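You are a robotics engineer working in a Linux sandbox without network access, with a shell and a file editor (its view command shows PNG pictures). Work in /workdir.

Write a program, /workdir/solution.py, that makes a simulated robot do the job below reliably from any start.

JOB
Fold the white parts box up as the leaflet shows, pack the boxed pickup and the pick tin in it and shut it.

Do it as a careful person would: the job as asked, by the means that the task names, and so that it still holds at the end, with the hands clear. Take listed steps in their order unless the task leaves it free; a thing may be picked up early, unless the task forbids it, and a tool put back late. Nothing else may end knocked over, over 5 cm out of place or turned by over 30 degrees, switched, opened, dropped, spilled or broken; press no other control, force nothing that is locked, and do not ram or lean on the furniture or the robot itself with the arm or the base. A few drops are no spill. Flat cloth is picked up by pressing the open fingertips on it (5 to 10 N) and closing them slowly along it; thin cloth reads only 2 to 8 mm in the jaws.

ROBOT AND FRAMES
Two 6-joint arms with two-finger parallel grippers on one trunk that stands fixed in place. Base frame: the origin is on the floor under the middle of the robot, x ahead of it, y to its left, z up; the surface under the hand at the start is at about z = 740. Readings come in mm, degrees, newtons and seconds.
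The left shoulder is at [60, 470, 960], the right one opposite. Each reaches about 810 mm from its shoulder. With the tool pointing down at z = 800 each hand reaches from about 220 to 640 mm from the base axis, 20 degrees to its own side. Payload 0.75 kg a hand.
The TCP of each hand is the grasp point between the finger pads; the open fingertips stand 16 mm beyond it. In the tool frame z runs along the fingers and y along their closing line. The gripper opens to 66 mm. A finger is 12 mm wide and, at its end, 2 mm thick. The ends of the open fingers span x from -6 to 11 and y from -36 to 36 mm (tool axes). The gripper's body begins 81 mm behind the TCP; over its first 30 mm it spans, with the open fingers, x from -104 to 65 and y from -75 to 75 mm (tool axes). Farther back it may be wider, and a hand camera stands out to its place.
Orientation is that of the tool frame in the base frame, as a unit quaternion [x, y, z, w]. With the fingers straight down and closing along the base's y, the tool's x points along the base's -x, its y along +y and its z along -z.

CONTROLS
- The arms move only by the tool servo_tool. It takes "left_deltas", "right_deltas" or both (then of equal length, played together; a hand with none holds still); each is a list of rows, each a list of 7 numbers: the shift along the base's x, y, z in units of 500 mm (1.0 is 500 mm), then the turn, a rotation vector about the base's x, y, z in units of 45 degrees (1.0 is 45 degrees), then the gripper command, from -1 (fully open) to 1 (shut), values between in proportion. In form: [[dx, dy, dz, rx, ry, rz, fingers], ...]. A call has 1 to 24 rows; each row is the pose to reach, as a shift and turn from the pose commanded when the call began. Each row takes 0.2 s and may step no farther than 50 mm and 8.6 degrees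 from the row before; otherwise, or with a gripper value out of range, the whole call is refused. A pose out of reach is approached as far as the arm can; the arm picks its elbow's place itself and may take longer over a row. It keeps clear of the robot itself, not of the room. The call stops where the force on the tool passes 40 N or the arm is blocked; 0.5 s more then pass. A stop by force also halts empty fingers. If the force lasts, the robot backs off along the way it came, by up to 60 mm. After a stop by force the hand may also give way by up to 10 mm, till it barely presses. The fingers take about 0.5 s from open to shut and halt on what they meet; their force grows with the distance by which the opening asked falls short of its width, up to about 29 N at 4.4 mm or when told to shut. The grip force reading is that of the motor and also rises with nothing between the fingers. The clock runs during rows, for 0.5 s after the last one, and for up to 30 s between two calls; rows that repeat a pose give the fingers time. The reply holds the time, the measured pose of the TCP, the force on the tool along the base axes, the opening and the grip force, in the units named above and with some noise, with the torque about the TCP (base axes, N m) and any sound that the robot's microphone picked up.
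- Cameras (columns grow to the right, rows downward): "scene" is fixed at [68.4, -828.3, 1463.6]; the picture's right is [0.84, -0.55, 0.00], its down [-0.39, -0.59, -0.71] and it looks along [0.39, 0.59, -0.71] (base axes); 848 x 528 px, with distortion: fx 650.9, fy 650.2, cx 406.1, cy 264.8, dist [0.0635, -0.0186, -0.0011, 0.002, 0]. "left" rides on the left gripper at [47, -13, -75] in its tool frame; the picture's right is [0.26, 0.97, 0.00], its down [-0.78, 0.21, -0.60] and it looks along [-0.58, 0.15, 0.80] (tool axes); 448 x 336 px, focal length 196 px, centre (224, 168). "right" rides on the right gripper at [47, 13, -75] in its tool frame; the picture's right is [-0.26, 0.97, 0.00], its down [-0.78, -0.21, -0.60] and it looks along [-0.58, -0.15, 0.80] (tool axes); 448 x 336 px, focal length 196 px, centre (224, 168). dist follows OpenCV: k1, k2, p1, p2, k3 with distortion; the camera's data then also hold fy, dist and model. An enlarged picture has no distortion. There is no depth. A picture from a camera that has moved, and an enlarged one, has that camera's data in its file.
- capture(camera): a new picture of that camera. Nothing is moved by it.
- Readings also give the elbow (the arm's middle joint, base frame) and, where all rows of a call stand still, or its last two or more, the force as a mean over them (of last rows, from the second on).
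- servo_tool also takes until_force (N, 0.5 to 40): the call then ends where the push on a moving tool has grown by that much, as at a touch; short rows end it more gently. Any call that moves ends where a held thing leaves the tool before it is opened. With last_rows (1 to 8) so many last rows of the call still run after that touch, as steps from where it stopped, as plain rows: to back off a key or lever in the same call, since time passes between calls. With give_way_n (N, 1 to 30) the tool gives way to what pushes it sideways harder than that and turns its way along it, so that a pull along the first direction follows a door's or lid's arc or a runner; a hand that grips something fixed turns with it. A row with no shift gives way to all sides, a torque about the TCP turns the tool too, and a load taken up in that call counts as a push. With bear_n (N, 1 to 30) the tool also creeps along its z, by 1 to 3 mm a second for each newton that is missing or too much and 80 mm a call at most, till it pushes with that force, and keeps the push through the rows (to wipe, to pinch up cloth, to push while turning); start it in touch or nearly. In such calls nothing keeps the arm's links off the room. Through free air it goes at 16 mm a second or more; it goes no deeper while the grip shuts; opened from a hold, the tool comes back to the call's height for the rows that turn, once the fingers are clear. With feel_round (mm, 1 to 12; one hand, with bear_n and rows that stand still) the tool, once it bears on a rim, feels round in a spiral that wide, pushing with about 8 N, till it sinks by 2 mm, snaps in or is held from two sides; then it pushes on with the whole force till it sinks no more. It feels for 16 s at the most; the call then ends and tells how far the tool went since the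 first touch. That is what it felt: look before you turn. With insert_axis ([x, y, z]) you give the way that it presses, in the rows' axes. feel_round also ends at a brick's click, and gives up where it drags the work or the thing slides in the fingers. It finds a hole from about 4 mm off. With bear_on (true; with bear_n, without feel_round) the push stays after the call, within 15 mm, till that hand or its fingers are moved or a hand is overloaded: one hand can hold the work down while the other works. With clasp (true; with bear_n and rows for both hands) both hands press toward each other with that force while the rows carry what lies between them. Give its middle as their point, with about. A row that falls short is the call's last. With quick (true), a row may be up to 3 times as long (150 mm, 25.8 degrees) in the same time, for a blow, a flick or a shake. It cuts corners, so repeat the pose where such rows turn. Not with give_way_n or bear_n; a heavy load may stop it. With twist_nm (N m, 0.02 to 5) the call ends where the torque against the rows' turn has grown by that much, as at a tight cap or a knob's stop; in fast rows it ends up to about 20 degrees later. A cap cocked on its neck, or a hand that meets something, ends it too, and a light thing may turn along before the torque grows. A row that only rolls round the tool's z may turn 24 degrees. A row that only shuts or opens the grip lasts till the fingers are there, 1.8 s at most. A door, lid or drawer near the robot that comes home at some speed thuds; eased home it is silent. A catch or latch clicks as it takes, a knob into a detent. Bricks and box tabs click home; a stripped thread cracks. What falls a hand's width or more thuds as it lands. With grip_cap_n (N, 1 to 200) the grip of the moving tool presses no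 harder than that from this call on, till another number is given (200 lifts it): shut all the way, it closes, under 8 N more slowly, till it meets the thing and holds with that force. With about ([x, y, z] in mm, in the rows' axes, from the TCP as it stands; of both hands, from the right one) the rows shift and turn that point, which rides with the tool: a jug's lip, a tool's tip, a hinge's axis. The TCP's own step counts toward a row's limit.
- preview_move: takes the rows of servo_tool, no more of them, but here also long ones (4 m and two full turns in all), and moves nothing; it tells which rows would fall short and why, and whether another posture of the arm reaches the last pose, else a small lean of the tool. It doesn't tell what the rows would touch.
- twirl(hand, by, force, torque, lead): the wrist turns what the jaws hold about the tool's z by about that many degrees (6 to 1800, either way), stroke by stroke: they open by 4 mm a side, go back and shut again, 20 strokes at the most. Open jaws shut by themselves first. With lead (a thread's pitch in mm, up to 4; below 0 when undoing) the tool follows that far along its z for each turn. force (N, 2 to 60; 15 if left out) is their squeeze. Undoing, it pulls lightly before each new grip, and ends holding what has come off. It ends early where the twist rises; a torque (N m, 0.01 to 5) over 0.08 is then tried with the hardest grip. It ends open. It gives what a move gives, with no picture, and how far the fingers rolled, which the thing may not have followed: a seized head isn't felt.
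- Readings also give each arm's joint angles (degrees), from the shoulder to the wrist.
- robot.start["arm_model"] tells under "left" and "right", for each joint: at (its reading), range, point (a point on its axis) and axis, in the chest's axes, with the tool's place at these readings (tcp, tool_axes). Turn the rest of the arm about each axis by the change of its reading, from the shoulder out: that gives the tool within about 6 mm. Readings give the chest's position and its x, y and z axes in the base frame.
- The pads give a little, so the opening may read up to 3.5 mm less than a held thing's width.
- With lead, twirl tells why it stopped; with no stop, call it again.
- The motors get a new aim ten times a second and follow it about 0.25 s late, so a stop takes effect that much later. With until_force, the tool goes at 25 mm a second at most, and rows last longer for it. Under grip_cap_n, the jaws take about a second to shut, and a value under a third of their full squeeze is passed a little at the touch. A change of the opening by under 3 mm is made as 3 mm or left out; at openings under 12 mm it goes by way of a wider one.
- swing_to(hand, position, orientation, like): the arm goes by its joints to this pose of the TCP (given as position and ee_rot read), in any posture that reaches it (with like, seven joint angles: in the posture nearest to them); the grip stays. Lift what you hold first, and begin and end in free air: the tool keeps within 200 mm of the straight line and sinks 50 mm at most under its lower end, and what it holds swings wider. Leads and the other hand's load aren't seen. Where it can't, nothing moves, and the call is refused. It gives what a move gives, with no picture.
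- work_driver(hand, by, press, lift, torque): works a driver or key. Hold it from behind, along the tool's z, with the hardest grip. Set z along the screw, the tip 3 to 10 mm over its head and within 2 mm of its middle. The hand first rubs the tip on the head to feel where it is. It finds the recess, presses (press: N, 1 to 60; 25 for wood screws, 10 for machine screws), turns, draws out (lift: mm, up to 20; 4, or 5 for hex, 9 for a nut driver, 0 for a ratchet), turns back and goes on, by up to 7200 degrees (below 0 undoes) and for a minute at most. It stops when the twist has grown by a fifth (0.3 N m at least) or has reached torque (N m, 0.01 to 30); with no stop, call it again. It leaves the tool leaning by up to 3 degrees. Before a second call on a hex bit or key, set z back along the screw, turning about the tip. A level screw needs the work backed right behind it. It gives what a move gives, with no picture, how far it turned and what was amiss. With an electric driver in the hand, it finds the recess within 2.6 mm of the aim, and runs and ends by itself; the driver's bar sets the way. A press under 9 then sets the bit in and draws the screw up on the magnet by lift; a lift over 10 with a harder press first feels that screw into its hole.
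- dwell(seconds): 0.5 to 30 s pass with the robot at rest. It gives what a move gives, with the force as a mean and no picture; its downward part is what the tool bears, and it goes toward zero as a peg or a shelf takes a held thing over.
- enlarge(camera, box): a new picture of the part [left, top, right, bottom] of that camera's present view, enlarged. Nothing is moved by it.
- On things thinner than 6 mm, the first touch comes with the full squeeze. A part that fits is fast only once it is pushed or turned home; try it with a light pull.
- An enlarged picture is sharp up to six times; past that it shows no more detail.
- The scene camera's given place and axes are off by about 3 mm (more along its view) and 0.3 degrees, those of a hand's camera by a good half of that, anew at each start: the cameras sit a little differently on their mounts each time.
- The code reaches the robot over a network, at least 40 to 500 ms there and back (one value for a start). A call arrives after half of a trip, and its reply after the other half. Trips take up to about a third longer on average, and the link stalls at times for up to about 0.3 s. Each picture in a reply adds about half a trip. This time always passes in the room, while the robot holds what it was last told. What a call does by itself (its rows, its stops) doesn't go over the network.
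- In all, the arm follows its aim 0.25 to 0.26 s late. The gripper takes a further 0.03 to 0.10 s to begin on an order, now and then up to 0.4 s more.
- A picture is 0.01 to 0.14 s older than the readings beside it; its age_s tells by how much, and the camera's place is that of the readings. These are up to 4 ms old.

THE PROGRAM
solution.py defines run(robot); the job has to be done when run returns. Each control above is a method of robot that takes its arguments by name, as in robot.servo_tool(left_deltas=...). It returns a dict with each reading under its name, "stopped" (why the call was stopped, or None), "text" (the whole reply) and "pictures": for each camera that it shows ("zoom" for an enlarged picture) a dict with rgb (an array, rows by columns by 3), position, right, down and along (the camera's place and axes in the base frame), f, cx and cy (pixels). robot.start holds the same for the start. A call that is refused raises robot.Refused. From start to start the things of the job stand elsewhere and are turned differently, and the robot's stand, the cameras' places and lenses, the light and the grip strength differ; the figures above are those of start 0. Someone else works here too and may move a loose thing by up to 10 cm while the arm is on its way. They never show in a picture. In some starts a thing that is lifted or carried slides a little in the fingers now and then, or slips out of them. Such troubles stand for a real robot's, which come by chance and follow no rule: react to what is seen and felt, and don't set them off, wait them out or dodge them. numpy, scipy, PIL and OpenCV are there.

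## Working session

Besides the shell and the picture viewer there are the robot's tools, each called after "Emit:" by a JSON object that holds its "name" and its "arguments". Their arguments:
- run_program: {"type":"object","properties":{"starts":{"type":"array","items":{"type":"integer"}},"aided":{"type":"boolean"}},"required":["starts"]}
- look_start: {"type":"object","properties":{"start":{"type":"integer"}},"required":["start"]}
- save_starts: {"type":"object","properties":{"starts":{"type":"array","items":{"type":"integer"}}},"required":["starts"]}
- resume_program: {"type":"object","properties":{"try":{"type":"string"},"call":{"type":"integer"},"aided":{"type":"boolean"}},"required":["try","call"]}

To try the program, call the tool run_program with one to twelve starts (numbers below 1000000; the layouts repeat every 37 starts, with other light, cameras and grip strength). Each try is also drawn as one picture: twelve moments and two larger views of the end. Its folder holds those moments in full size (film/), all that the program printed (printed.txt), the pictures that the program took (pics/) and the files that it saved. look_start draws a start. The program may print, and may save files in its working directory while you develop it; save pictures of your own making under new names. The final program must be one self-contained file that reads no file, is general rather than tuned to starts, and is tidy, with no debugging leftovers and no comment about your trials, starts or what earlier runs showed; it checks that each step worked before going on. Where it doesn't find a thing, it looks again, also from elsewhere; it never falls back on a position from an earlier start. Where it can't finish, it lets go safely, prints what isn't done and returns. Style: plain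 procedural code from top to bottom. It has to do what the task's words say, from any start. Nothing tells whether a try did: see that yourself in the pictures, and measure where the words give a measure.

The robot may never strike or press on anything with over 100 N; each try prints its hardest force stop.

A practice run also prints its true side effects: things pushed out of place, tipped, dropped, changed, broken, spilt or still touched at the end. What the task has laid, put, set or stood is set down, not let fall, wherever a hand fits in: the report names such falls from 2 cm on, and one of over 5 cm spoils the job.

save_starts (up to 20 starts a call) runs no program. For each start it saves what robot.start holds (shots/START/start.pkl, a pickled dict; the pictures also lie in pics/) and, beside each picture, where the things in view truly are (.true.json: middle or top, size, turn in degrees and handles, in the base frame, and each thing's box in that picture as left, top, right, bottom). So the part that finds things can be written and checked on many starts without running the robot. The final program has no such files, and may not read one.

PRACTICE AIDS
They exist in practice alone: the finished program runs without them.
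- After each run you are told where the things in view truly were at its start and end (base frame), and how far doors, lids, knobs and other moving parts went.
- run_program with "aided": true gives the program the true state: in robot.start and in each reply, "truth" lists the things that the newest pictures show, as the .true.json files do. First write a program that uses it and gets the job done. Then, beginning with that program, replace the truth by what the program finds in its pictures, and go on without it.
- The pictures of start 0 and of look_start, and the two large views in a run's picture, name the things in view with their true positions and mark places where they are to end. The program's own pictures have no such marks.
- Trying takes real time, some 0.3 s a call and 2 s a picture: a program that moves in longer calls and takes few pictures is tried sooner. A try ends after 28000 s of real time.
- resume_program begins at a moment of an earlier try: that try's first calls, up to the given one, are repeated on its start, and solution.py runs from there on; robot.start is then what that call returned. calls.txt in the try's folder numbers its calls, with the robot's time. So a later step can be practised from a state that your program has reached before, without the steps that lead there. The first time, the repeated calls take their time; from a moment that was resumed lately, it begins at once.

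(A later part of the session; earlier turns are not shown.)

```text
truly, at the start (base frame, mm): white parts box middle [341.0, -118.0, 741.0], turned -176.0 degrees; boxed pickup middle [465.0, 151.0, 750.0], turned 146.0 degrees; white parts box inside top [341.0, -119.0, 743.0], turned -176.0 degrees; pick tin middle [343.0, 168.0, 749.0], turned -48.0 degrees; white parts box front wall middle [332.0, -11.0, 741.0], turned to -0.0 degrees (shut 90.0, open 0.0); white parts box wall top middle [330.0, 18.0, 741.0], turned to -0.0 degrees (shut 90.0, open 0.0); white parts box left side middle [452.0, -109.0, 741.0], turned to 0.0 degrees (shut 90.0, open 0.0); white parts box right side middle [229.0, -126.0, 741.0], turned to -0.0 degrees (shut 90.0, open 0.0); white parts box back wall middle [349.0, -225.0, 741.0], turned to -0.0 degrees (shut 90.0, open 0.0); white parts box left front ear middle [444.0, -2.0, 741.0], turned to -0.0 degrees (shut 90.0, open 0.0); white parts box inner wall middle [328.0, 47.0, 741.0], turned to -0.0 degrees (shut 90.0, open 0.0); white parts box right front ear middle [221.0, -19.0, 741.0], turned to -0.0 degrees (shut 90.0, open 0.0); white parts box left back ear middle [460.0, -215.0, 741.0], turned to 0.0 degrees (shut 90.0, open 0.0); white parts box right back ear middle [237.0, -233.0, 741.0], turned to 0.0 degrees (shut 90.0, open 0.0); green power plug middle [433.0, 338.0, 745.0], turned -90.0 degrees; white parts box lid middle [357.0, -326.0, 741.0], turned to 0.0 degrees (shut 90.0, open 0.0)
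truly, at the end (base frame, mm): white parts box middle [395.0, -36.0, 741.0], turned -180.0 degrees; white parts box inside top [395.0, -37.0, 743.0], turned -180.0 degrees; green power lead middle [340.0, 371.0, 743.0]; red jack plug middle [423.0, 477.0, 747.0], turned -90.0 degrees; bush nut middle [291.0, -605.0, 753.0], turned -90.0 degrees; green power plug middle [433.0, 402.0, 745.0], turned -90.0 degrees; bush nut middle [291.0, -647.0, 753.0], turned -90.0 degrees; green power plug middle [433.0, 338.0, 745.0], turned -90.0 degrees; bush nut middle [291.0, -689.0, 753.0], turned -90.0 degrees; peg board middle [274.0, -710.0, 749.0], turned -90.0 degrees; white parts box right back ear middle [337.0, -114.0, 767.0], turned to 89.5 degrees (shut 90.0, open 0.0); white parts box back wall middle [396.0, -118.0, 767.0], turned to 87.7 degrees (shut 90.0, open 0.0)
truly, parts that move: white parts box front wall turns from 90 (shut) to 0 (open) degrees: -0 at the start, -0.2 to 90.6 on the way, 89.4 at the end; white parts box wall top turns from 90 (shut) to 0 (open) degrees: -0 at the start, -0 to 97.2 on the way, 91.9 at the end; white parts box left side turns from 90 (shut) to 0 (open) degrees: 0 at the start, 0 to 154.4 on the way, 89.7 at the end; white parts box right side turns from 90 (shut) to 0 (open) degrees: -0 at the start, -0 to 161.7 on the way, 89.7 at the end; white parts box back wall turns from 90 (shut) to 0 (open) degrees: -0 at the start, -0.1 to 90.6 on the way, 87.7 at the end; white parts box left front ear turns from 90 (shut) to 0 (open) degrees: -0 at the start, -47.1 to 172 on the way, 89.6 at the end; white parts box inner wall turns from 90 (shut) to 0 (open) degrees: -0 at the start, -0.3 to 107.9 on the way, 87.3 at the end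; white parts box right front ear turns from 90 (shut) to 0 (open) degrees: -0 at the start, -73.4 to 172 on the way, 89.6 at the end
The box is folded, packed and shut.

start 36: the program ran to its end; ended at 1639 s after 796 calls; force stops 1, the hardest at 40 N; side effects: none; picture: runs/077_start36/film.png
truly, at the start (base frame, mm): white parts box middle [369.0, -106.0, 741.0], turned -175.0 degrees; boxed pickup middle [416.0, 144.0, 750.0], turned -84.0 degrees; white parts box inside top [369.0, -108.0, 743.0], turned -175.0 degrees; pick tin middle [534.0, 199.0, 749.0], turned 115.0 degrees; green power lead middle [390.0, 321.0, 743.0]; green power plug middle [483.0, 288.0, 745.0], turned -90.0 degrees; white parts box inner wall middle [356.0, 58.0, 741.0], turned to -0.0 degrees (shut 90.0, open 0.0); white parts box right side middle [257.0, -115.0, 741.0], turned to -0.0 degrees (shut 90.0, open 0.0); white parts box wall top middle [358.0, 30.0, 741.0], turned to -0.0 degrees (shut 90.0, open 0.0); green power plug middle [483.0, 352.0, 745.0], turned -90.0 degrees; white parts box right back ear middle [266.0, -221.0, 741.0], turned to 0.0 degrees (shut 90.0, open 0.0); white parts box right front ear middle [249.0, -8.0, 741.0], turned to -0.0 degrees (shut 90.0, open 0.0); white parts box front wall middle [360.0, 1.0, 741.0], turned to -0.0 degrees (shut 90.0, open 0.0); white parts box left front ear middle [472.0, 10.0, 741.0], turned to -0.0 degrees (shut 90.0, open 0.0); white parts box back wall middle [378.0, -213.0, 741.0], turned to -0.0 degrees (shut 90.0, open 0.0); red jack plug middle [473.0, 427.0, 747.0], turned -90.0 degrees
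truly, at the end (base frame, mm): white parts box middle [399.0, -37.0, 741.0], turned -180.0 degrees; white parts box inside top [399.0, -39.0, 743.0], turned -180.0 degrees; bush nut middle [341.0, -655.0, 753.0], turned -90.0 degrees; bush nut middle [341.0, -697.0, 753.0], turned -90.0 degrees; red jack plug middle [473.0, 427.0, 747.0], turned -90.0 degrees; green power lead middle [390.0, 321.0, 743.0]; green power plug middle [483.0, 352.0, 745.0], turned -90.0 degrees; peg board middle [324.0, -760.0, 749.0], turned -90.0 degrees; green power plug middle [483.0, 288.0, 745.0], turned -90.0 degrees
truly, parts that move: white parts box inner wall turns from 90 (shut) to 0 (open) degrees: -0 at the start, -0.1 to 108.3 on the way, 84.8 at the end; white parts box right side turns from 90 (shut) to 0 (open) degrees: -0 at the start, -0 to 156.7 on the way, 90.2 at the end; white parts box wall top turns from 90 (shut) to 0 (open) degrees: -0 at the start, -0 to 97.4 on the way, 94.4 at the end; white parts box right back ear turns from 90 (shut) to 0 (open) degrees: 0 at the start, -56.1 to 172 on the way, 89.5 at the end; white parts box right front ear turns from 90 (shut) to 0 (open) degrees: -0 at the start, -55.8 to 172 on the way, 89.6 at the end; white parts box front wall turns from 90 (shut) to 0 (open) degrees: -0 at the start, -0.2 to 90.5 on the way, 89.5 at the end; white parts box left front ear turns from 90 (shut) to 0 (open) degrees: -0 at the start, -66 to 172 on the way, 89.6 at the end; white parts box back wall turns from 90 (shut) to 0 (open) degrees: -0 at the start, -0.3 to 90.6 on the way, 87.7 at the end
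turn_ears_in: the box is not where it was
The box is folded, packed and shut.

start 67: the program ran to its end; ended at 113 s after 55 calls; force stops 0; side effects: none; picture: runs/077_start67/film.png
truly, at the start (base frame, mm): white parts box middle [370.0, -53.0, 741.0], turned -20.0 degrees; boxed pickup middle [490.0, 355.0, 750.0], turned 97.0 degrees; white parts box inside top [370.0, -52.0, 743.0], turned -20.0 degrees; pick tin middle [357.0, 333.0, 749.0], turned 160.0 degrees; white parts box left side middle [265.0, -14.0, 741.0], turned to 0.0 degrees (shut 90.0, open 0.0); white parts box left front ear middle [227.0, -115.0, 741.0], turned to -0.0 degrees (shut 90.0, open 0.0); white parts box left back ear middle [302.0, 86.0, 741.0], turned to 0.0 degrees (shut 90.0, open 0.0); white parts box front wall middle [332.0, -154.0, 741.0], turned to -0.0 degrees (shut 90.0, open 0.0); white parts box back wall middle [407.0, 47.0, 741.0], turned to -0.0 degrees (shut 90.0, open 0.0); white parts box wall top middle [322.0, -181.0, 741.0], turned to -0.0 degrees (shut 90.0, open 0.0); green power lead middle [340.0, 471.0, 743.0]; white parts box left lid wing middle [349.0, 181.0, 741.0], turned to 0.0 degrees (shut 90.0, open 0.0); white parts box inner wall middle [312.0, -208.0, 741.0], turned to -0.0 degrees (shut 90.0, open 0.0); green power plug middle [433.0, 438.0, 745.0], turned -90.0 degrees; white parts box right side middle [475.0, -93.0, 741.0], turned to -0.0 degrees (shut 90.0, open 0.0); white parts box right front ear middle [437.0, -193.0, 741.0], turned to -0.0 degrees (shut 90.0, open 0.0)
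truly, at the end (base frame, mm): white parts box middle [370.0, -53.0, 741.0], turned -20.0 degrees; boxed pickup middle [490.0, 355.0, 750.0], turned 97.0 degrees; white parts box inside top [370.0, -52.0, 743.0], turned -20.0 degrees; pick tin middle [357.0, 333.0, 749.0], turned 160.0 degrees; bush nut middle [291.0, -505.0, 753.0], turned -90.0 degrees; bush nut middle [291.0, -547.0, 753.0], turned -90.0 degrees; green power lead middle [340.0, 471.0, 743.0]; bush nut middle [291.0, -589.0, 753.0], turned -90.0 degrees; green power plug middle [433.0, 438.0, 745.0], turned -90.0 degrees; green power plug middle [433.0, 502.0, 745.0], turned -90.0 degrees; peg board middle [274.0, -610.0, 749.0], turned -90.0 degrees; red jack plug middle [423.0, 577.0, 747.0], turned -90.0 degrees; white parts box inner wall middle [312.0, -208.0, 741.0], turned to -0.0 degrees (shut 90.0, open 0.0); white parts box wall top middle [322.0, -181.0, 741.0], turned to -0.0 degrees (shut 90.0, open 0.0); white parts box left lid wing middle [349.0, 181.0, 741.0], turned to 0.0 degrees (shut 90.0, open 0.0); white parts box lid flap middle [477.0, 234.0, 741.0], turned to 0.0 degrees (shut 90.0, open 0.0)
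truly, parts that move: white parts box left side turns from 90 (shut) to 0 (open) degrees: 0 at the start, 0 to 0 on the way, 0 at the end; white parts box left front ear turns from 90 (shut) to 0 (open) degrees: -0 at the start, -0 to -0 on the way, -0 at the end; white parts box left back ear turns from 90 (shut) to 0 (open) degrees: 0 at the start, 0 to 0 on the way, 0 at the end; white parts box front wall turns from 90 (shut) to 0 (open) degrees: -0 at the start, -0 to -0 on the way, -0 at the end; white parts box back wall turns from 90 (shut) to 0 (open) degrees: -0 at the start, -0 to -0 on the way, -0 at the end; white parts box wall top turns from 90 (shut) to 0 (open) degrees: -0 at the start, -0 to -0 on the way, -0 at the end; white parts box left lid wing turns from 90 (shut) to 0 (open) degrees: 0 at the start, 0 to 0 on the way, 0 at the end; white parts box inner wall turns from 90 (shut) to 0 (open) degrees: -0 at the start, -0 to -0 on the way, -0 at the end
raise_sides: there is no room to turn the box round
raise_sides: there is no room to turn the box round
raise_sides: there is no room to turn the box round
raise_sides: there is no room to turn the box round
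Not done: raise sides, turn ears in, close front, raise wings and flap, pack, shut

start 58: the program ran to its end; ended at 1750 s after 880 calls; force stops 1, the hardest at 40 N; side effects: none; picture: runs/077_start58/film.png
truly, at the start (base frame, mm): white parts box middle [474.0, -54.0, 741.0], turned -172.0 degrees; boxed pickup middle [476.0, 183.0, 750.0], turned 33.0 degrees; white parts box inside top [474.0, -56.0, 743.0], turned -172.0 degrees; pick tin middle [309.0, 109.0, 749.0], turned 102.0 degrees; green power plug middle [483.0, 288.0, 745.0], turned -90.0 degrees; green power lead middle [390.0, 321.0, 743.0]; green power plug middle [483.0, 352.0, 745.0], turned -90.0 degrees; white parts box right side middle [363.0, -71.0, 741.0], turned to 0.0 degrees (shut 90.0, open 0.0); white parts box right back ear middle [379.0, -176.0, 741.0], turned to 0.0 degrees (shut 90.0, open 0.0); white parts box inner wall middle [450.0, 109.0, 741.0], turned to -0.0 degrees (shut 90.0, open 0.0); white parts box wall top middle [454.0, 80.0, 741.0], turned to -0.0 degrees (shut 90.0, open 0.0); red jack plug middle [473.0, 427.0, 747.0], turned -90.0 degrees; white parts box back wall middle [489.0, -160.0, 741.0], turned to -0.0 degrees (shut 90.0, open 0.0); white parts box front wall middle [458.0, 52.0, 741.0], turned to -0.0 degrees (shut 90.0, open 0.0); white parts box right front ear middle [348.0, 36.0, 741.0], turned to -0.0 degrees (shut 90.0, open 0.0); white parts box right lid wing middle [404.0, -279.0, 741.0], turned to 0.0 degrees (shut 90.0, open 0.0)
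truly, at the end (base frame, mm): white parts box middle [395.0, -32.0, 741.0], turned -178.0 degrees; white parts box inside top [395.0, -33.0, 743.0], turned -178.0 degrees; red jack plug middle [473.0, 427.0, 747.0], turned -90.0 degrees; green power lead middle [390.0, 321.0, 743.0]; bush nut middle [341.0, -655.0, 753.0], turned -90.0 degrees; green power plug middle [483.0, 352.0, 745.0], turned -90.0 degrees; bush nut middle [341.0, -697.0, 753.0], turned -90.0 degrees; green power plug middle [483.0, 288.0, 745.0], turned -90.0 degrees; bush nut middle [341.0, -739.0, 753.0], turned -90.0 degrees; peg board middle [324.0, -760.0, 749.0], turned -90.0 degrees; white parts box right back ear middle [339.0, -112.0, 767.0], turned to 89.8 degrees (shut 90.0, open 0.0); white parts box back wall middle [397.0, -114.0, 767.0], turned to 87.7 degrees (shut 90.0, open 0.0)
truly, parts that move: white parts box right side turns from 90 (shut) to 0 (open) degrees: 0 at the start, 0 to 155.8 on the way, 89.7 at the end; white parts box right back ear turns from 90 (shut) to 0 (open) degrees: 0 at the start, -52.6 to 172 on the way, 89.8 at the end; white parts box inner wall turns from 90 (shut) to 0 (open) degrees: -0 at the start, -0.4 to 108.6 on the way, 85.1 at the end; white parts box wall top turns from 90 (shut) to 0 (open) degrees: -0 at the start, -0.9 to 97.4 on the way, 94.1 at the end; white parts box back wall turns from 90 (shut) to 0 (open) degrees: -0 at the start, -0.4 to 90.6 on the way, 87.7 at the end; white parts box front wall turns from 90 (shut) to 0 (open) degrees: -0 at the start, -0.2 to 90.6 on the way, 89.5 at the end; white parts box right front ear turns from 90 (shut) to 0 (open) degrees: -0 at the start, -52.3 to 172 on the way, 89.6 at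 the end; white parts box right lid wing turns from 90 (shut) to 0 (open) degrees: 0 at the start, 0 to 169.8 on the way, 92.6 at the end
The box is folded, packed and shut.

start 60: the program ran to its end; ended at 1340 s after 589 calls; force stops 2, the hardest at 40 N; side effects: none; picture: runs/077_start60/film.png
truly, at the start (base frame, mm): white parts box middle [397.0, -102.0, 741.0], turned 179.0 degrees; boxed pickup middle [383.0, 270.0, 750.0], turned -114.0 degrees; white parts box inside top [397.0, -104.0, 743.0], turned 179.0 degrees; pick tin middle [516.0, 239.0, 749.0], turned 179.0 degrees; white parts box inner wall middle [401.0, 62.0, 741.0], turned to -0.0 degrees (shut 90.0, open 0.0); white parts box right front ear middle [288.0, 8.0, 741.0], turned to -0.0 degrees (shut 90.0, open 0.0); white parts box wall top middle [401.0, 34.0, 741.0], turned to -0.0 degrees (shut 90.0, open 0.0); white parts box right side middle [285.0, -100.0, 741.0], turned to -0.0 degrees (shut 90.0, open 0.0); white parts box front wall middle [400.0, 5.0, 741.0], turned to -0.0 degrees (shut 90.0, open 0.0); white parts box right back ear middle [283.0, -206.0, 741.0], turned to 0.0 degrees (shut 90.0, open 0.0); white parts box back wall middle [395.0, -209.0, 741.0], turned to -0.0 degrees (shut 90.0, open 0.0); white parts box left front ear middle [512.0, 3.0, 741.0], turned to -0.0 degrees (shut 90.0, open 0.0); green power lead middle [390.0, 421.0, 743.0]; white parts box right lid wing middle [291.0, -312.0, 741.0], turned to 0.0 degrees (shut 90.0, open 0.0); green power plug middle [483.0, 388.0, 745.0], turned -90.0 degrees; white parts box left side middle [510.0, -105.0, 741.0], turned to 0.0 degrees (shut 90.0, open 0.0)
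truly, at the end (base frame, mm): white parts box middle [383.0, 25.0, 741.0], turned 161.0 degrees; boxed pickup middle [383.0, 270.0, 750.0], turned -114.0 degrees; white parts box inside top [383.0, 23.0, 743.0], turned 161.0 degrees; pick tin middle [516.0, 239.0, 749.0], turned 179.0 degrees; green power lead middle [390.0, 421.0, 743.0]; bush nut middle [341.0, -555.0, 753.0], turned -90.0 degrees; bush nut middle [341.0, -597.0, 753.0], turned -90.0 degrees; red jack plug middle [473.0, 527.0, 747.0], turned -90.0 degrees; green power plug middle [483.0, 452.0, 745.0], turned -90.0 degrees; bush nut middle [341.0, -639.0, 753.0], turned -90.0 degrees; green power plug middle [483.0, 388.0, 745.0], turned -90.0 degrees; peg board middle [324.0, -660.0, 749.0], turned -90.0 degrees; white parts box lid flap middle [286.0, -266.0, 742.0], turned to 1.2 degrees (shut 90.0, open 0.0); white parts box left lid wing middle [412.0, -209.0, 742.0], turned to 1.3 degrees (shut 90.0, open 0.0); white parts box lid middle [317.0, -174.0, 742.0], turned to -0.0 degrees (shut 90.0, open 0.0); white parts box wall top middle [419.0, 132.0, 785.0], turned to 33.6 degrees (shut 90.0, open 0.0)
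truly, parts that move: white parts box inner wall turns from 90 (shut) to 0 (open) degrees: -0 at the start, -0.1 to 123.2 on the way, 71.9 at the end; white parts box right front ear turns from 90 (shut) to 0 (open) degrees: -0 at the start, -57.3 to 172 on the way, 89.4 at the end; white parts box wall top turns from 90 (shut) to 0 (open) degrees: -0 at the start, -0 to 60.8 on the way, 33.6 at the end; white parts box right side turns from 90 (shut) to 0 (open) degrees: -0 at the start, -0 to 157.2 on the way, 90.4 at the end; white parts box front wall turns from 90 (shut) to 0 (open) degrees: -0 at the start, -0.2 to 90.8 on the way, 52 at the end; white parts box right back ear turns from 90 (shut) to 0 (open) degrees: 0 at the start, -57.6 to 172 on the way, 92.7 at the end; white parts box back wall turns from 90 (shut) to 0 (open) degrees: -0 at the start, -1.5 to 12.3 on the way, 0 at the end; white parts box left front ear turns from 90 (shut) to 0 (open) degrees: -0 at the start, -52.7 to 172 on the way, 89.2 at the end
raise_sides: the box is not where it was
close_front: the tabs do not click home
close_front: the left hand was stopped on its way
close_front: the left hand was stopped on its way
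close_front: the left hand was stopped on its way
Not done: close front, raise wings and flap, pack, shut

start 64: the program ran to its end; ended at 2152 s after 903 calls; force stops 1, the hardest at 40 N; side effects: none; picture: runs/077_start64/film.png
truly, at the start (base frame, mm): white parts box middle [382.0, -217.0, 741.0], turned -172.0 degrees; boxed pickup middle [504.0, 72.0, 750.0], turned -149.0 degrees; white parts box inside top [382.0, -219.0, 743.0], turned -172.0 degrees; pick tin middle [379.0, 107.0, 749.0], turned -143.0 degrees; white parts box back wall middle [396.0, -323.0, 741.0], turned to -0.0 degrees (shut 90.0, open 0.0); white parts box lid middle [410.0, -425.0, 741.0], turned to 0.0 degrees (shut 90.0, open 0.0); white parts box right back ear middle [285.0, -338.0, 741.0], turned to 0.0 degrees (shut 90.0, open 0.0); white parts box right lid wing middle [310.0, -441.0, 741.0], turned to 0.0 degrees (shut 90.0, open 0.0); white parts box left back ear middle [507.0, -308.0, 741.0], turned to 0.0 degrees (shut 90.0, open 0.0); white parts box left lid wing middle [511.0, -414.0, 741.0], turned to 0.0 degrees (shut 90.0, open 0.0); white parts box inner wall middle [360.0, -54.0, 741.0], turned to -0.0 degrees (shut 90.0, open 0.0); white parts box right side middle [271.0, -232.0, 741.0], turned to -0.0 degrees (shut 90.0, open 0.0); white parts box left side middle [493.0, -202.0, 741.0], turned to 0.0 degrees (shut 90.0, open 0.0); white parts box wall top middle [364.0, -82.0, 741.0], turned to -0.0 degrees (shut 90.0, open 0.0); white parts box lid flap middle [423.0, -521.0, 741.0], turned to 0.0 degrees (shut 90.0, open 0.0); white parts box front wall middle [368.0, -111.0, 741.0], turned to -0.0 degrees (shut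 90.0, open 0.0)
truly, at the end (base frame, mm): white parts box middle [404.0, -38.0, 741.0], turned -177.0 degrees; white parts box inside top [404.0, -39.0, 743.0], turned -177.0 degrees; red jack plug middle [423.0, 427.0, 747.0], turned -90.0 degrees; green power lead middle [340.0, 321.0, 743.0]; green power plug middle [433.0, 352.0, 745.0], turned -90.0 degrees; green power plug middle [433.0, 288.0, 745.0], turned -90.0 degrees; peg board middle [274.0, -760.0, 749.0], turned -90.0 degrees; bush nut middle [291.0, -655.0, 753.0], turned -90.0 degrees
truly, parts that move: white parts box back wall turns from 90 (shut) to 0 (open) degrees: -0 at the start, -0.3 to 90.6 on the way, 87.7 at the end; white parts box lid turns from 90 (shut) to 0 (open) degrees: 0 at the start, -0.2 to 94.8 on the way, 94.8 at the end; white parts box right back ear turns from 90 (shut) to 0 (open) degrees: 0 at the start, -55.4 to 172 on the way, 89.5 at the end; white parts box right lid wing turns from 90 (shut) to 0 (open) degrees: 0 at the start, 0 to 170.9 on the way, 90 at the end; white parts box left back ear turns from 90 (shut) to 0 (open) degrees: 0 at the start, -37.8 to 172 on the way, 89.5 at the end; white parts box left lid wing turns from 90 (shut) to 0 (open) degrees: 0 at the start, 0 to 168.4 on the way, 89.7 at the end; white parts box inner wall turns from 90 (shut) to 0 (open) degrees: -0 at the start, -0.2 to 109.2 on the way, 89.2 at the end; white parts box right side turns from 90 (shut) to 0 (open) degrees: -0 at the start, -0 to 156.4 on the way, 90.8 at the end
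The box is folded, packed and shut.

start 68: the program ran to its end; ended at 2032 s after 835 calls; force stops 1, the hardest at 40 N; side effects: none; picture: runs/077_start68/film.png
truly, at the start (base frame, mm): white parts box middle [401.0, -63.0, 741.0], turned 168.0 degrees; boxed pickup middle [548.0, 286.0, 750.0], turned 122.0 degrees; white parts box inside top [400.0, -65.0, 743.0], turned 168.0 degrees; pick tin middle [330.0, 239.0, 749.0], turned 16.0 degrees; white parts box right side middle [291.0, -39.0, 741.0], turned to -0.0 degrees (shut 90.0, open 0.0); white parts box back wall middle [378.0, -168.0, 741.0], turned to -0.0 degrees (shut 90.0, open 0.0); white parts box right back ear middle [268.0, -143.0, 741.0], turned to 0.0 degrees (shut 90.0, open 0.0); white parts box front wall middle [424.0, 42.0, 741.0], turned to -0.0 degrees (shut 90.0, open 0.0); white parts box right front ear middle [314.0, 66.0, 741.0], turned to -0.0 degrees (shut 90.0, open 0.0); white parts box left side middle [510.0, -87.0, 741.0], turned to 0.0 degrees (shut 90.0, open 0.0); white parts box lid middle [356.0, -268.0, 741.0], turned to 0.0 degrees (shut 90.0, open 0.0); white parts box left back ear middle [487.0, -192.0, 741.0], turned to 0.0 degrees (shut 90.0, open 0.0); white parts box right lid wing middle [256.0, -249.0, 741.0], turned to 0.0 degrees (shut 90.0, open 0.0); white parts box wall top middle [430.0, 70.0, 741.0], turned to -0.0 degrees (shut 90.0, open 0.0); white parts box inner wall middle [436.0, 97.0, 741.0], turned to -0.0 degrees (shut 90.0, open 0.0); white parts box left front ear middle [533.0, 18.0, 741.0], turned to -0.0 degrees (shut 90.0, open 0.0)
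truly, at the end (base frame, mm): white parts box middle [401.0, -45.0, 741.0], turned 180.0 degrees; white parts box inside top [401.0, -47.0, 743.0], turned 180.0 degrees; bush nut middle [291.0, -505.0, 753.0], turned -90.0 degrees; green power lead middle [340.0, 471.0, 743.0]; bush nut middle [291.0, -547.0, 753.0], turned -90.0 degrees; bush nut middle [291.0, -589.0, 753.0], turned -90.0 degrees; green power plug middle [433.0, 438.0, 745.0], turned -90.0 degrees; green power plug middle [433.0, 502.0, 745.0], turned -90.0 degrees; peg board middle [274.0, -610.0, 749.0], turned -90.0 degrees; red jack plug middle [423.0, 577.0, 747.0], turned -90.0 degrees; machine head middle [276.0, -783.0, 759.0], turned 90.0 degrees; white parts box back wall middle [400.0, -127.0, 767.0], turned to 87.7 degrees (shut 90.0, open 0.0)
truly, parts that move: white parts box right side turns from 90 (shut) to 0 (open) degrees: -0 at the start, -0 to 154.4 on the way, 90 at the end; white parts box back wall turns from 90 (shut) to 0 (open) degrees: -0 at the start, -0.4 to 90.6 on the way, 87.7 at the end; white parts box right back ear turns from 90 (shut) to 0 (open) degrees: 0 at the start, -48.9 to 172 on the way, 89.5 at the end; white parts box front wall turns from 90 (shut) to 0 (open) degrees: -0 at the start, -0.2 to 90.6 on the way, 89.5 at the end; white parts box right front ear turns from 90 (shut) to 0 (open) degrees: -0 at the start, -48.6 to 172 on the way, 89.6 at the end; white parts box left side turns from 90 (shut) to 0 (open) degrees: 0 at the start, 0 to 157.5 on the way, 89.9 at the end; white parts box lid turns from 90 (shut) to 0 (open) degrees: 0 at the start, -0.5 to 94.8 on the way, 94.8 at the end; white parts box left back ear turns from 90 (shut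) to 0 (open) degrees: 0 at the start, -58.1 to 172 on the way, 89.5 at the end
The box is folded, packed and shut.

start 38: the program ran to its end; ended at 1990 s after 977 calls; force stops 0; side effects: none; picture: runs/077_start38/film.png
truly, at the start (base frame, mm): white parts box middle [272.0, -65.0, 741.0], turned -168.0 degrees; boxed pickup middle [474.0, 171.0, 750.0], turned 11.0 degrees; white parts box inside top [272.0, -66.0, 743.0], turned -168.0 degrees; pick tin middle [357.0, 183.0, 749.0], turned 129.0 degrees; white parts box back wall middle [295.0, -170.0, 741.0], turned to -0.0 degrees (shut 90.0, open 0.0); white parts box left back ear middle [404.0, -146.0, 741.0], turned to 0.0 degrees (shut 90.0, open 0.0); green power plug middle [383.0, 352.0, 745.0], turned -90.0 degrees; green power plug middle [383.0, 288.0, 745.0], turned -90.0 degrees; white parts box left side middle [382.0, -41.0, 741.0], turned to 0.0 degrees (shut 90.0, open 0.0); red jack plug middle [373.0, 427.0, 747.0], turned -90.0 degrees; white parts box lid middle [316.0, -269.0, 741.0], turned to 0.0 degrees (shut 90.0, open 0.0); white parts box left lid wing middle [416.0, -251.0, 741.0], turned to 0.0 degrees (shut 90.0, open 0.0); green power lead middle [290.0, 321.0, 743.0]; white parts box right back ear middle [185.0, -193.0, 741.0], turned to 0.0 degrees (shut 90.0, open 0.0); white parts box right side middle [162.0, -88.0, 741.0], turned to -0.0 degrees (shut 90.0, open 0.0); white parts box front wall middle [250.0, 40.0, 741.0], turned to -0.0 degrees (shut 90.0, open 0.0)
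truly, at the end (base frame, mm): white parts box middle [401.0, -46.0, 741.0], turned -178.0 degrees; boxed pickup middle [364.0, -52.0, 753.0], turned -88.0 degrees; white parts box inside top [401.0, -47.0, 743.0], turned -178.0 degrees; red jack plug middle [373.0, 427.0, 747.0], turned -90.0 degrees; green power plug middle [383.0, 352.0, 745.0], turned -90.0 degrees; green power lead middle [290.0, 321.0, 743.0]; bush nut middle [241.0, -655.0, 753.0], turned -90.0 degrees; green power plug middle [383.0, 288.0, 745.0], turned -90.0 degrees; bush nut middle [241.0, -697.0, 753.0], turned -90.0 degrees; bush nut middle [241.0, -739.0, 753.0], turned -90.0 degrees; peg board middle [224.0, -760.0, 749.0], turned -90.0 degrees; white parts box right back ear middle [346.0, -126.0, 767.0], turned to 89.8 degrees (shut 90.0, open 0.0); white parts box back wall middle [404.0, -128.0, 767.0], turned to 87.7 degrees (shut 90.0, open 0.0); wiring chart middle [686.0, 600.0, 873.0], turned -90.0 degrees
truly, parts that move: white parts box back wall turns from 90 (shut) to 0 (open) degrees: -0 at the start, -0.8 to 90.5 on the way, 87.7 at the end; white parts box left back ear turns from 90 (shut) to 0 (open) degrees: 0 at the start, -65.3 to 172 on the way, 89.5 at the end; white parts box left side turns from 90 (shut) to 0 (open) degrees: 0 at the start, 0 to 159.8 on the way, 89.9 at the end; white parts box lid turns from 90 (shut) to 0 (open) degrees: 0 at the start, -0.3 to 94.7 on the way, 94.7 at the end; white parts box left lid wing turns from 90 (shut) to 0 (open) degrees: 0 at the start, 0 to 169.4 on the way, 89.9 at the end; white parts box right back ear turns from 90 (shut) to 0 (open) degrees: 0 at the start, -69.8 to 172 on the way, 89.8 at the end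; white parts box right side turns from 90 (shut) to 0 (open) degrees: -0 at the start, -0 to 160.8 on the way, 89.7 at the end; white parts box front wall turns from 90 (shut) to 0 (open) degrees: -0 at the start, -0.2 to 90.3 on the way, 89.4 at the end
The box is folded, packed and shut.

start 41: the program ran to its end; ended at 1646 s after 796 calls; force stops 0; side effects: none; picture: runs/077_start41/film.png
truly, at the start (base frame, mm): white parts box middle [328.0, -105.0, 741.0], turned 172.0 degrees; boxed pickup middle [554.0, 213.0, 750.0], turned -171.0 degrees; white parts box inside top [328.0, -107.0, 743.0], turned 172.0 degrees; pick tin middle [377.0, 276.0, 749.0], turned -58.0 degrees; white parts box front wall middle [343.0, 1.0, 741.0], turned to -0.0 degrees (shut 90.0, open 0.0); white parts box left side middle [439.0, -121.0, 741.0], turned to 0.0 degrees (shut 90.0, open 0.0); white parts box back wall middle [312.0, -212.0, 741.0], turned to -0.0 degrees (shut 90.0, open 0.0); white parts box right side middle [217.0, -89.0, 741.0], turned to -0.0 degrees (shut 90.0, open 0.0); white parts box wall top middle [347.0, 29.0, 741.0], turned to -0.0 degrees (shut 90.0, open 0.0); white parts box left front ear middle [454.0, -15.0, 741.0], turned to -0.0 degrees (shut 90.0, open 0.0); white parts box left back ear middle [423.0, -227.0, 741.0], turned to 0.0 degrees (shut 90.0, open 0.0); white parts box inner wall middle [351.0, 58.0, 741.0], turned to -0.0 degrees (shut 90.0, open 0.0); white parts box right front ear middle [232.0, 17.0, 741.0], turned to -0.0 degrees (shut 90.0, open 0.0); white parts box right back ear middle [202.0, -195.0, 741.0], turned to 0.0 degrees (shut 90.0, open 0.0); white parts box lid middle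 [298.0, -313.0, 741.0], turned to 0.0 degrees (shut 90.0, open 0.0); white parts box left lid wing middle [398.0, -330.0, 741.0], turned to 0.0 degrees (shut 90.0, open 0.0)
truly, at the end (base frame, mm): white parts box middle [399.0, -46.0, 741.0], turned -179.0 degrees; white parts box inside top [399.0, -48.0, 743.0], turned -179.0 degrees; green power lead middle [340.0, 421.0, 743.0]; red jack plug middle [423.0, 527.0, 747.0], turned -90.0 degrees; green power plug middle [433.0, 452.0, 745.0], turned -90.0 degrees; green power plug middle [433.0, 388.0, 745.0], turned -90.0 degrees; peg board middle [274.0, -660.0, 749.0], turned -90.0 degrees; machine head middle [276.0, -888.0, 759.0], turned 90.0 degrees; machine head middle [276.0, -943.0, 759.0], turned 90.0 degrees; machine head middle [276.0, -998.0, 759.0], turned 90.0 degrees; machine head middle [276.0, -1053.0, 759.0], turned 90.0 degrees
truly, parts that move: white parts box front wall turns from 90 (shut) to 0 (open) degrees: -0 at the start, -0.2 to 90.6 on the way, 89.5 at the end; white parts box left side turns from 90 (shut) to 0 (open) degrees: 0 at the start, 0 to 159 on the way, 90.2 at the end; white parts box back wall turns from 90 (shut) to 0 (open) degrees: -0 at the start, -0.3 to 90.6 on the way, 87.7 at the end; white parts box right side turns from 90 (shut) to 0 (open) degrees: -0 at the start, -0 to 158 on the way, 91.1 at the end; white parts box wall top turns from 90 (shut) to 0 (open) degrees: -0 at the start, -0 to 98.2 on the way, 94.3 at the end; white parts box left front ear turns from 90 (shut) to 0 (open) degrees: -0 at the start, -62.6 to 172 on the way, 89.6 at the end; white parts box left back ear turns from 90 (shut) to 0 (open) degrees: 0 at the start, -62.9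 to 172 on the way, 89.5 at the end; white parts box inner wall turns from 90 (shut) to 0 (open) degrees: -0 at the start, -0.1 to 107.9 on the way, 84.9 at the end
The box is folded, packed and shut.
```

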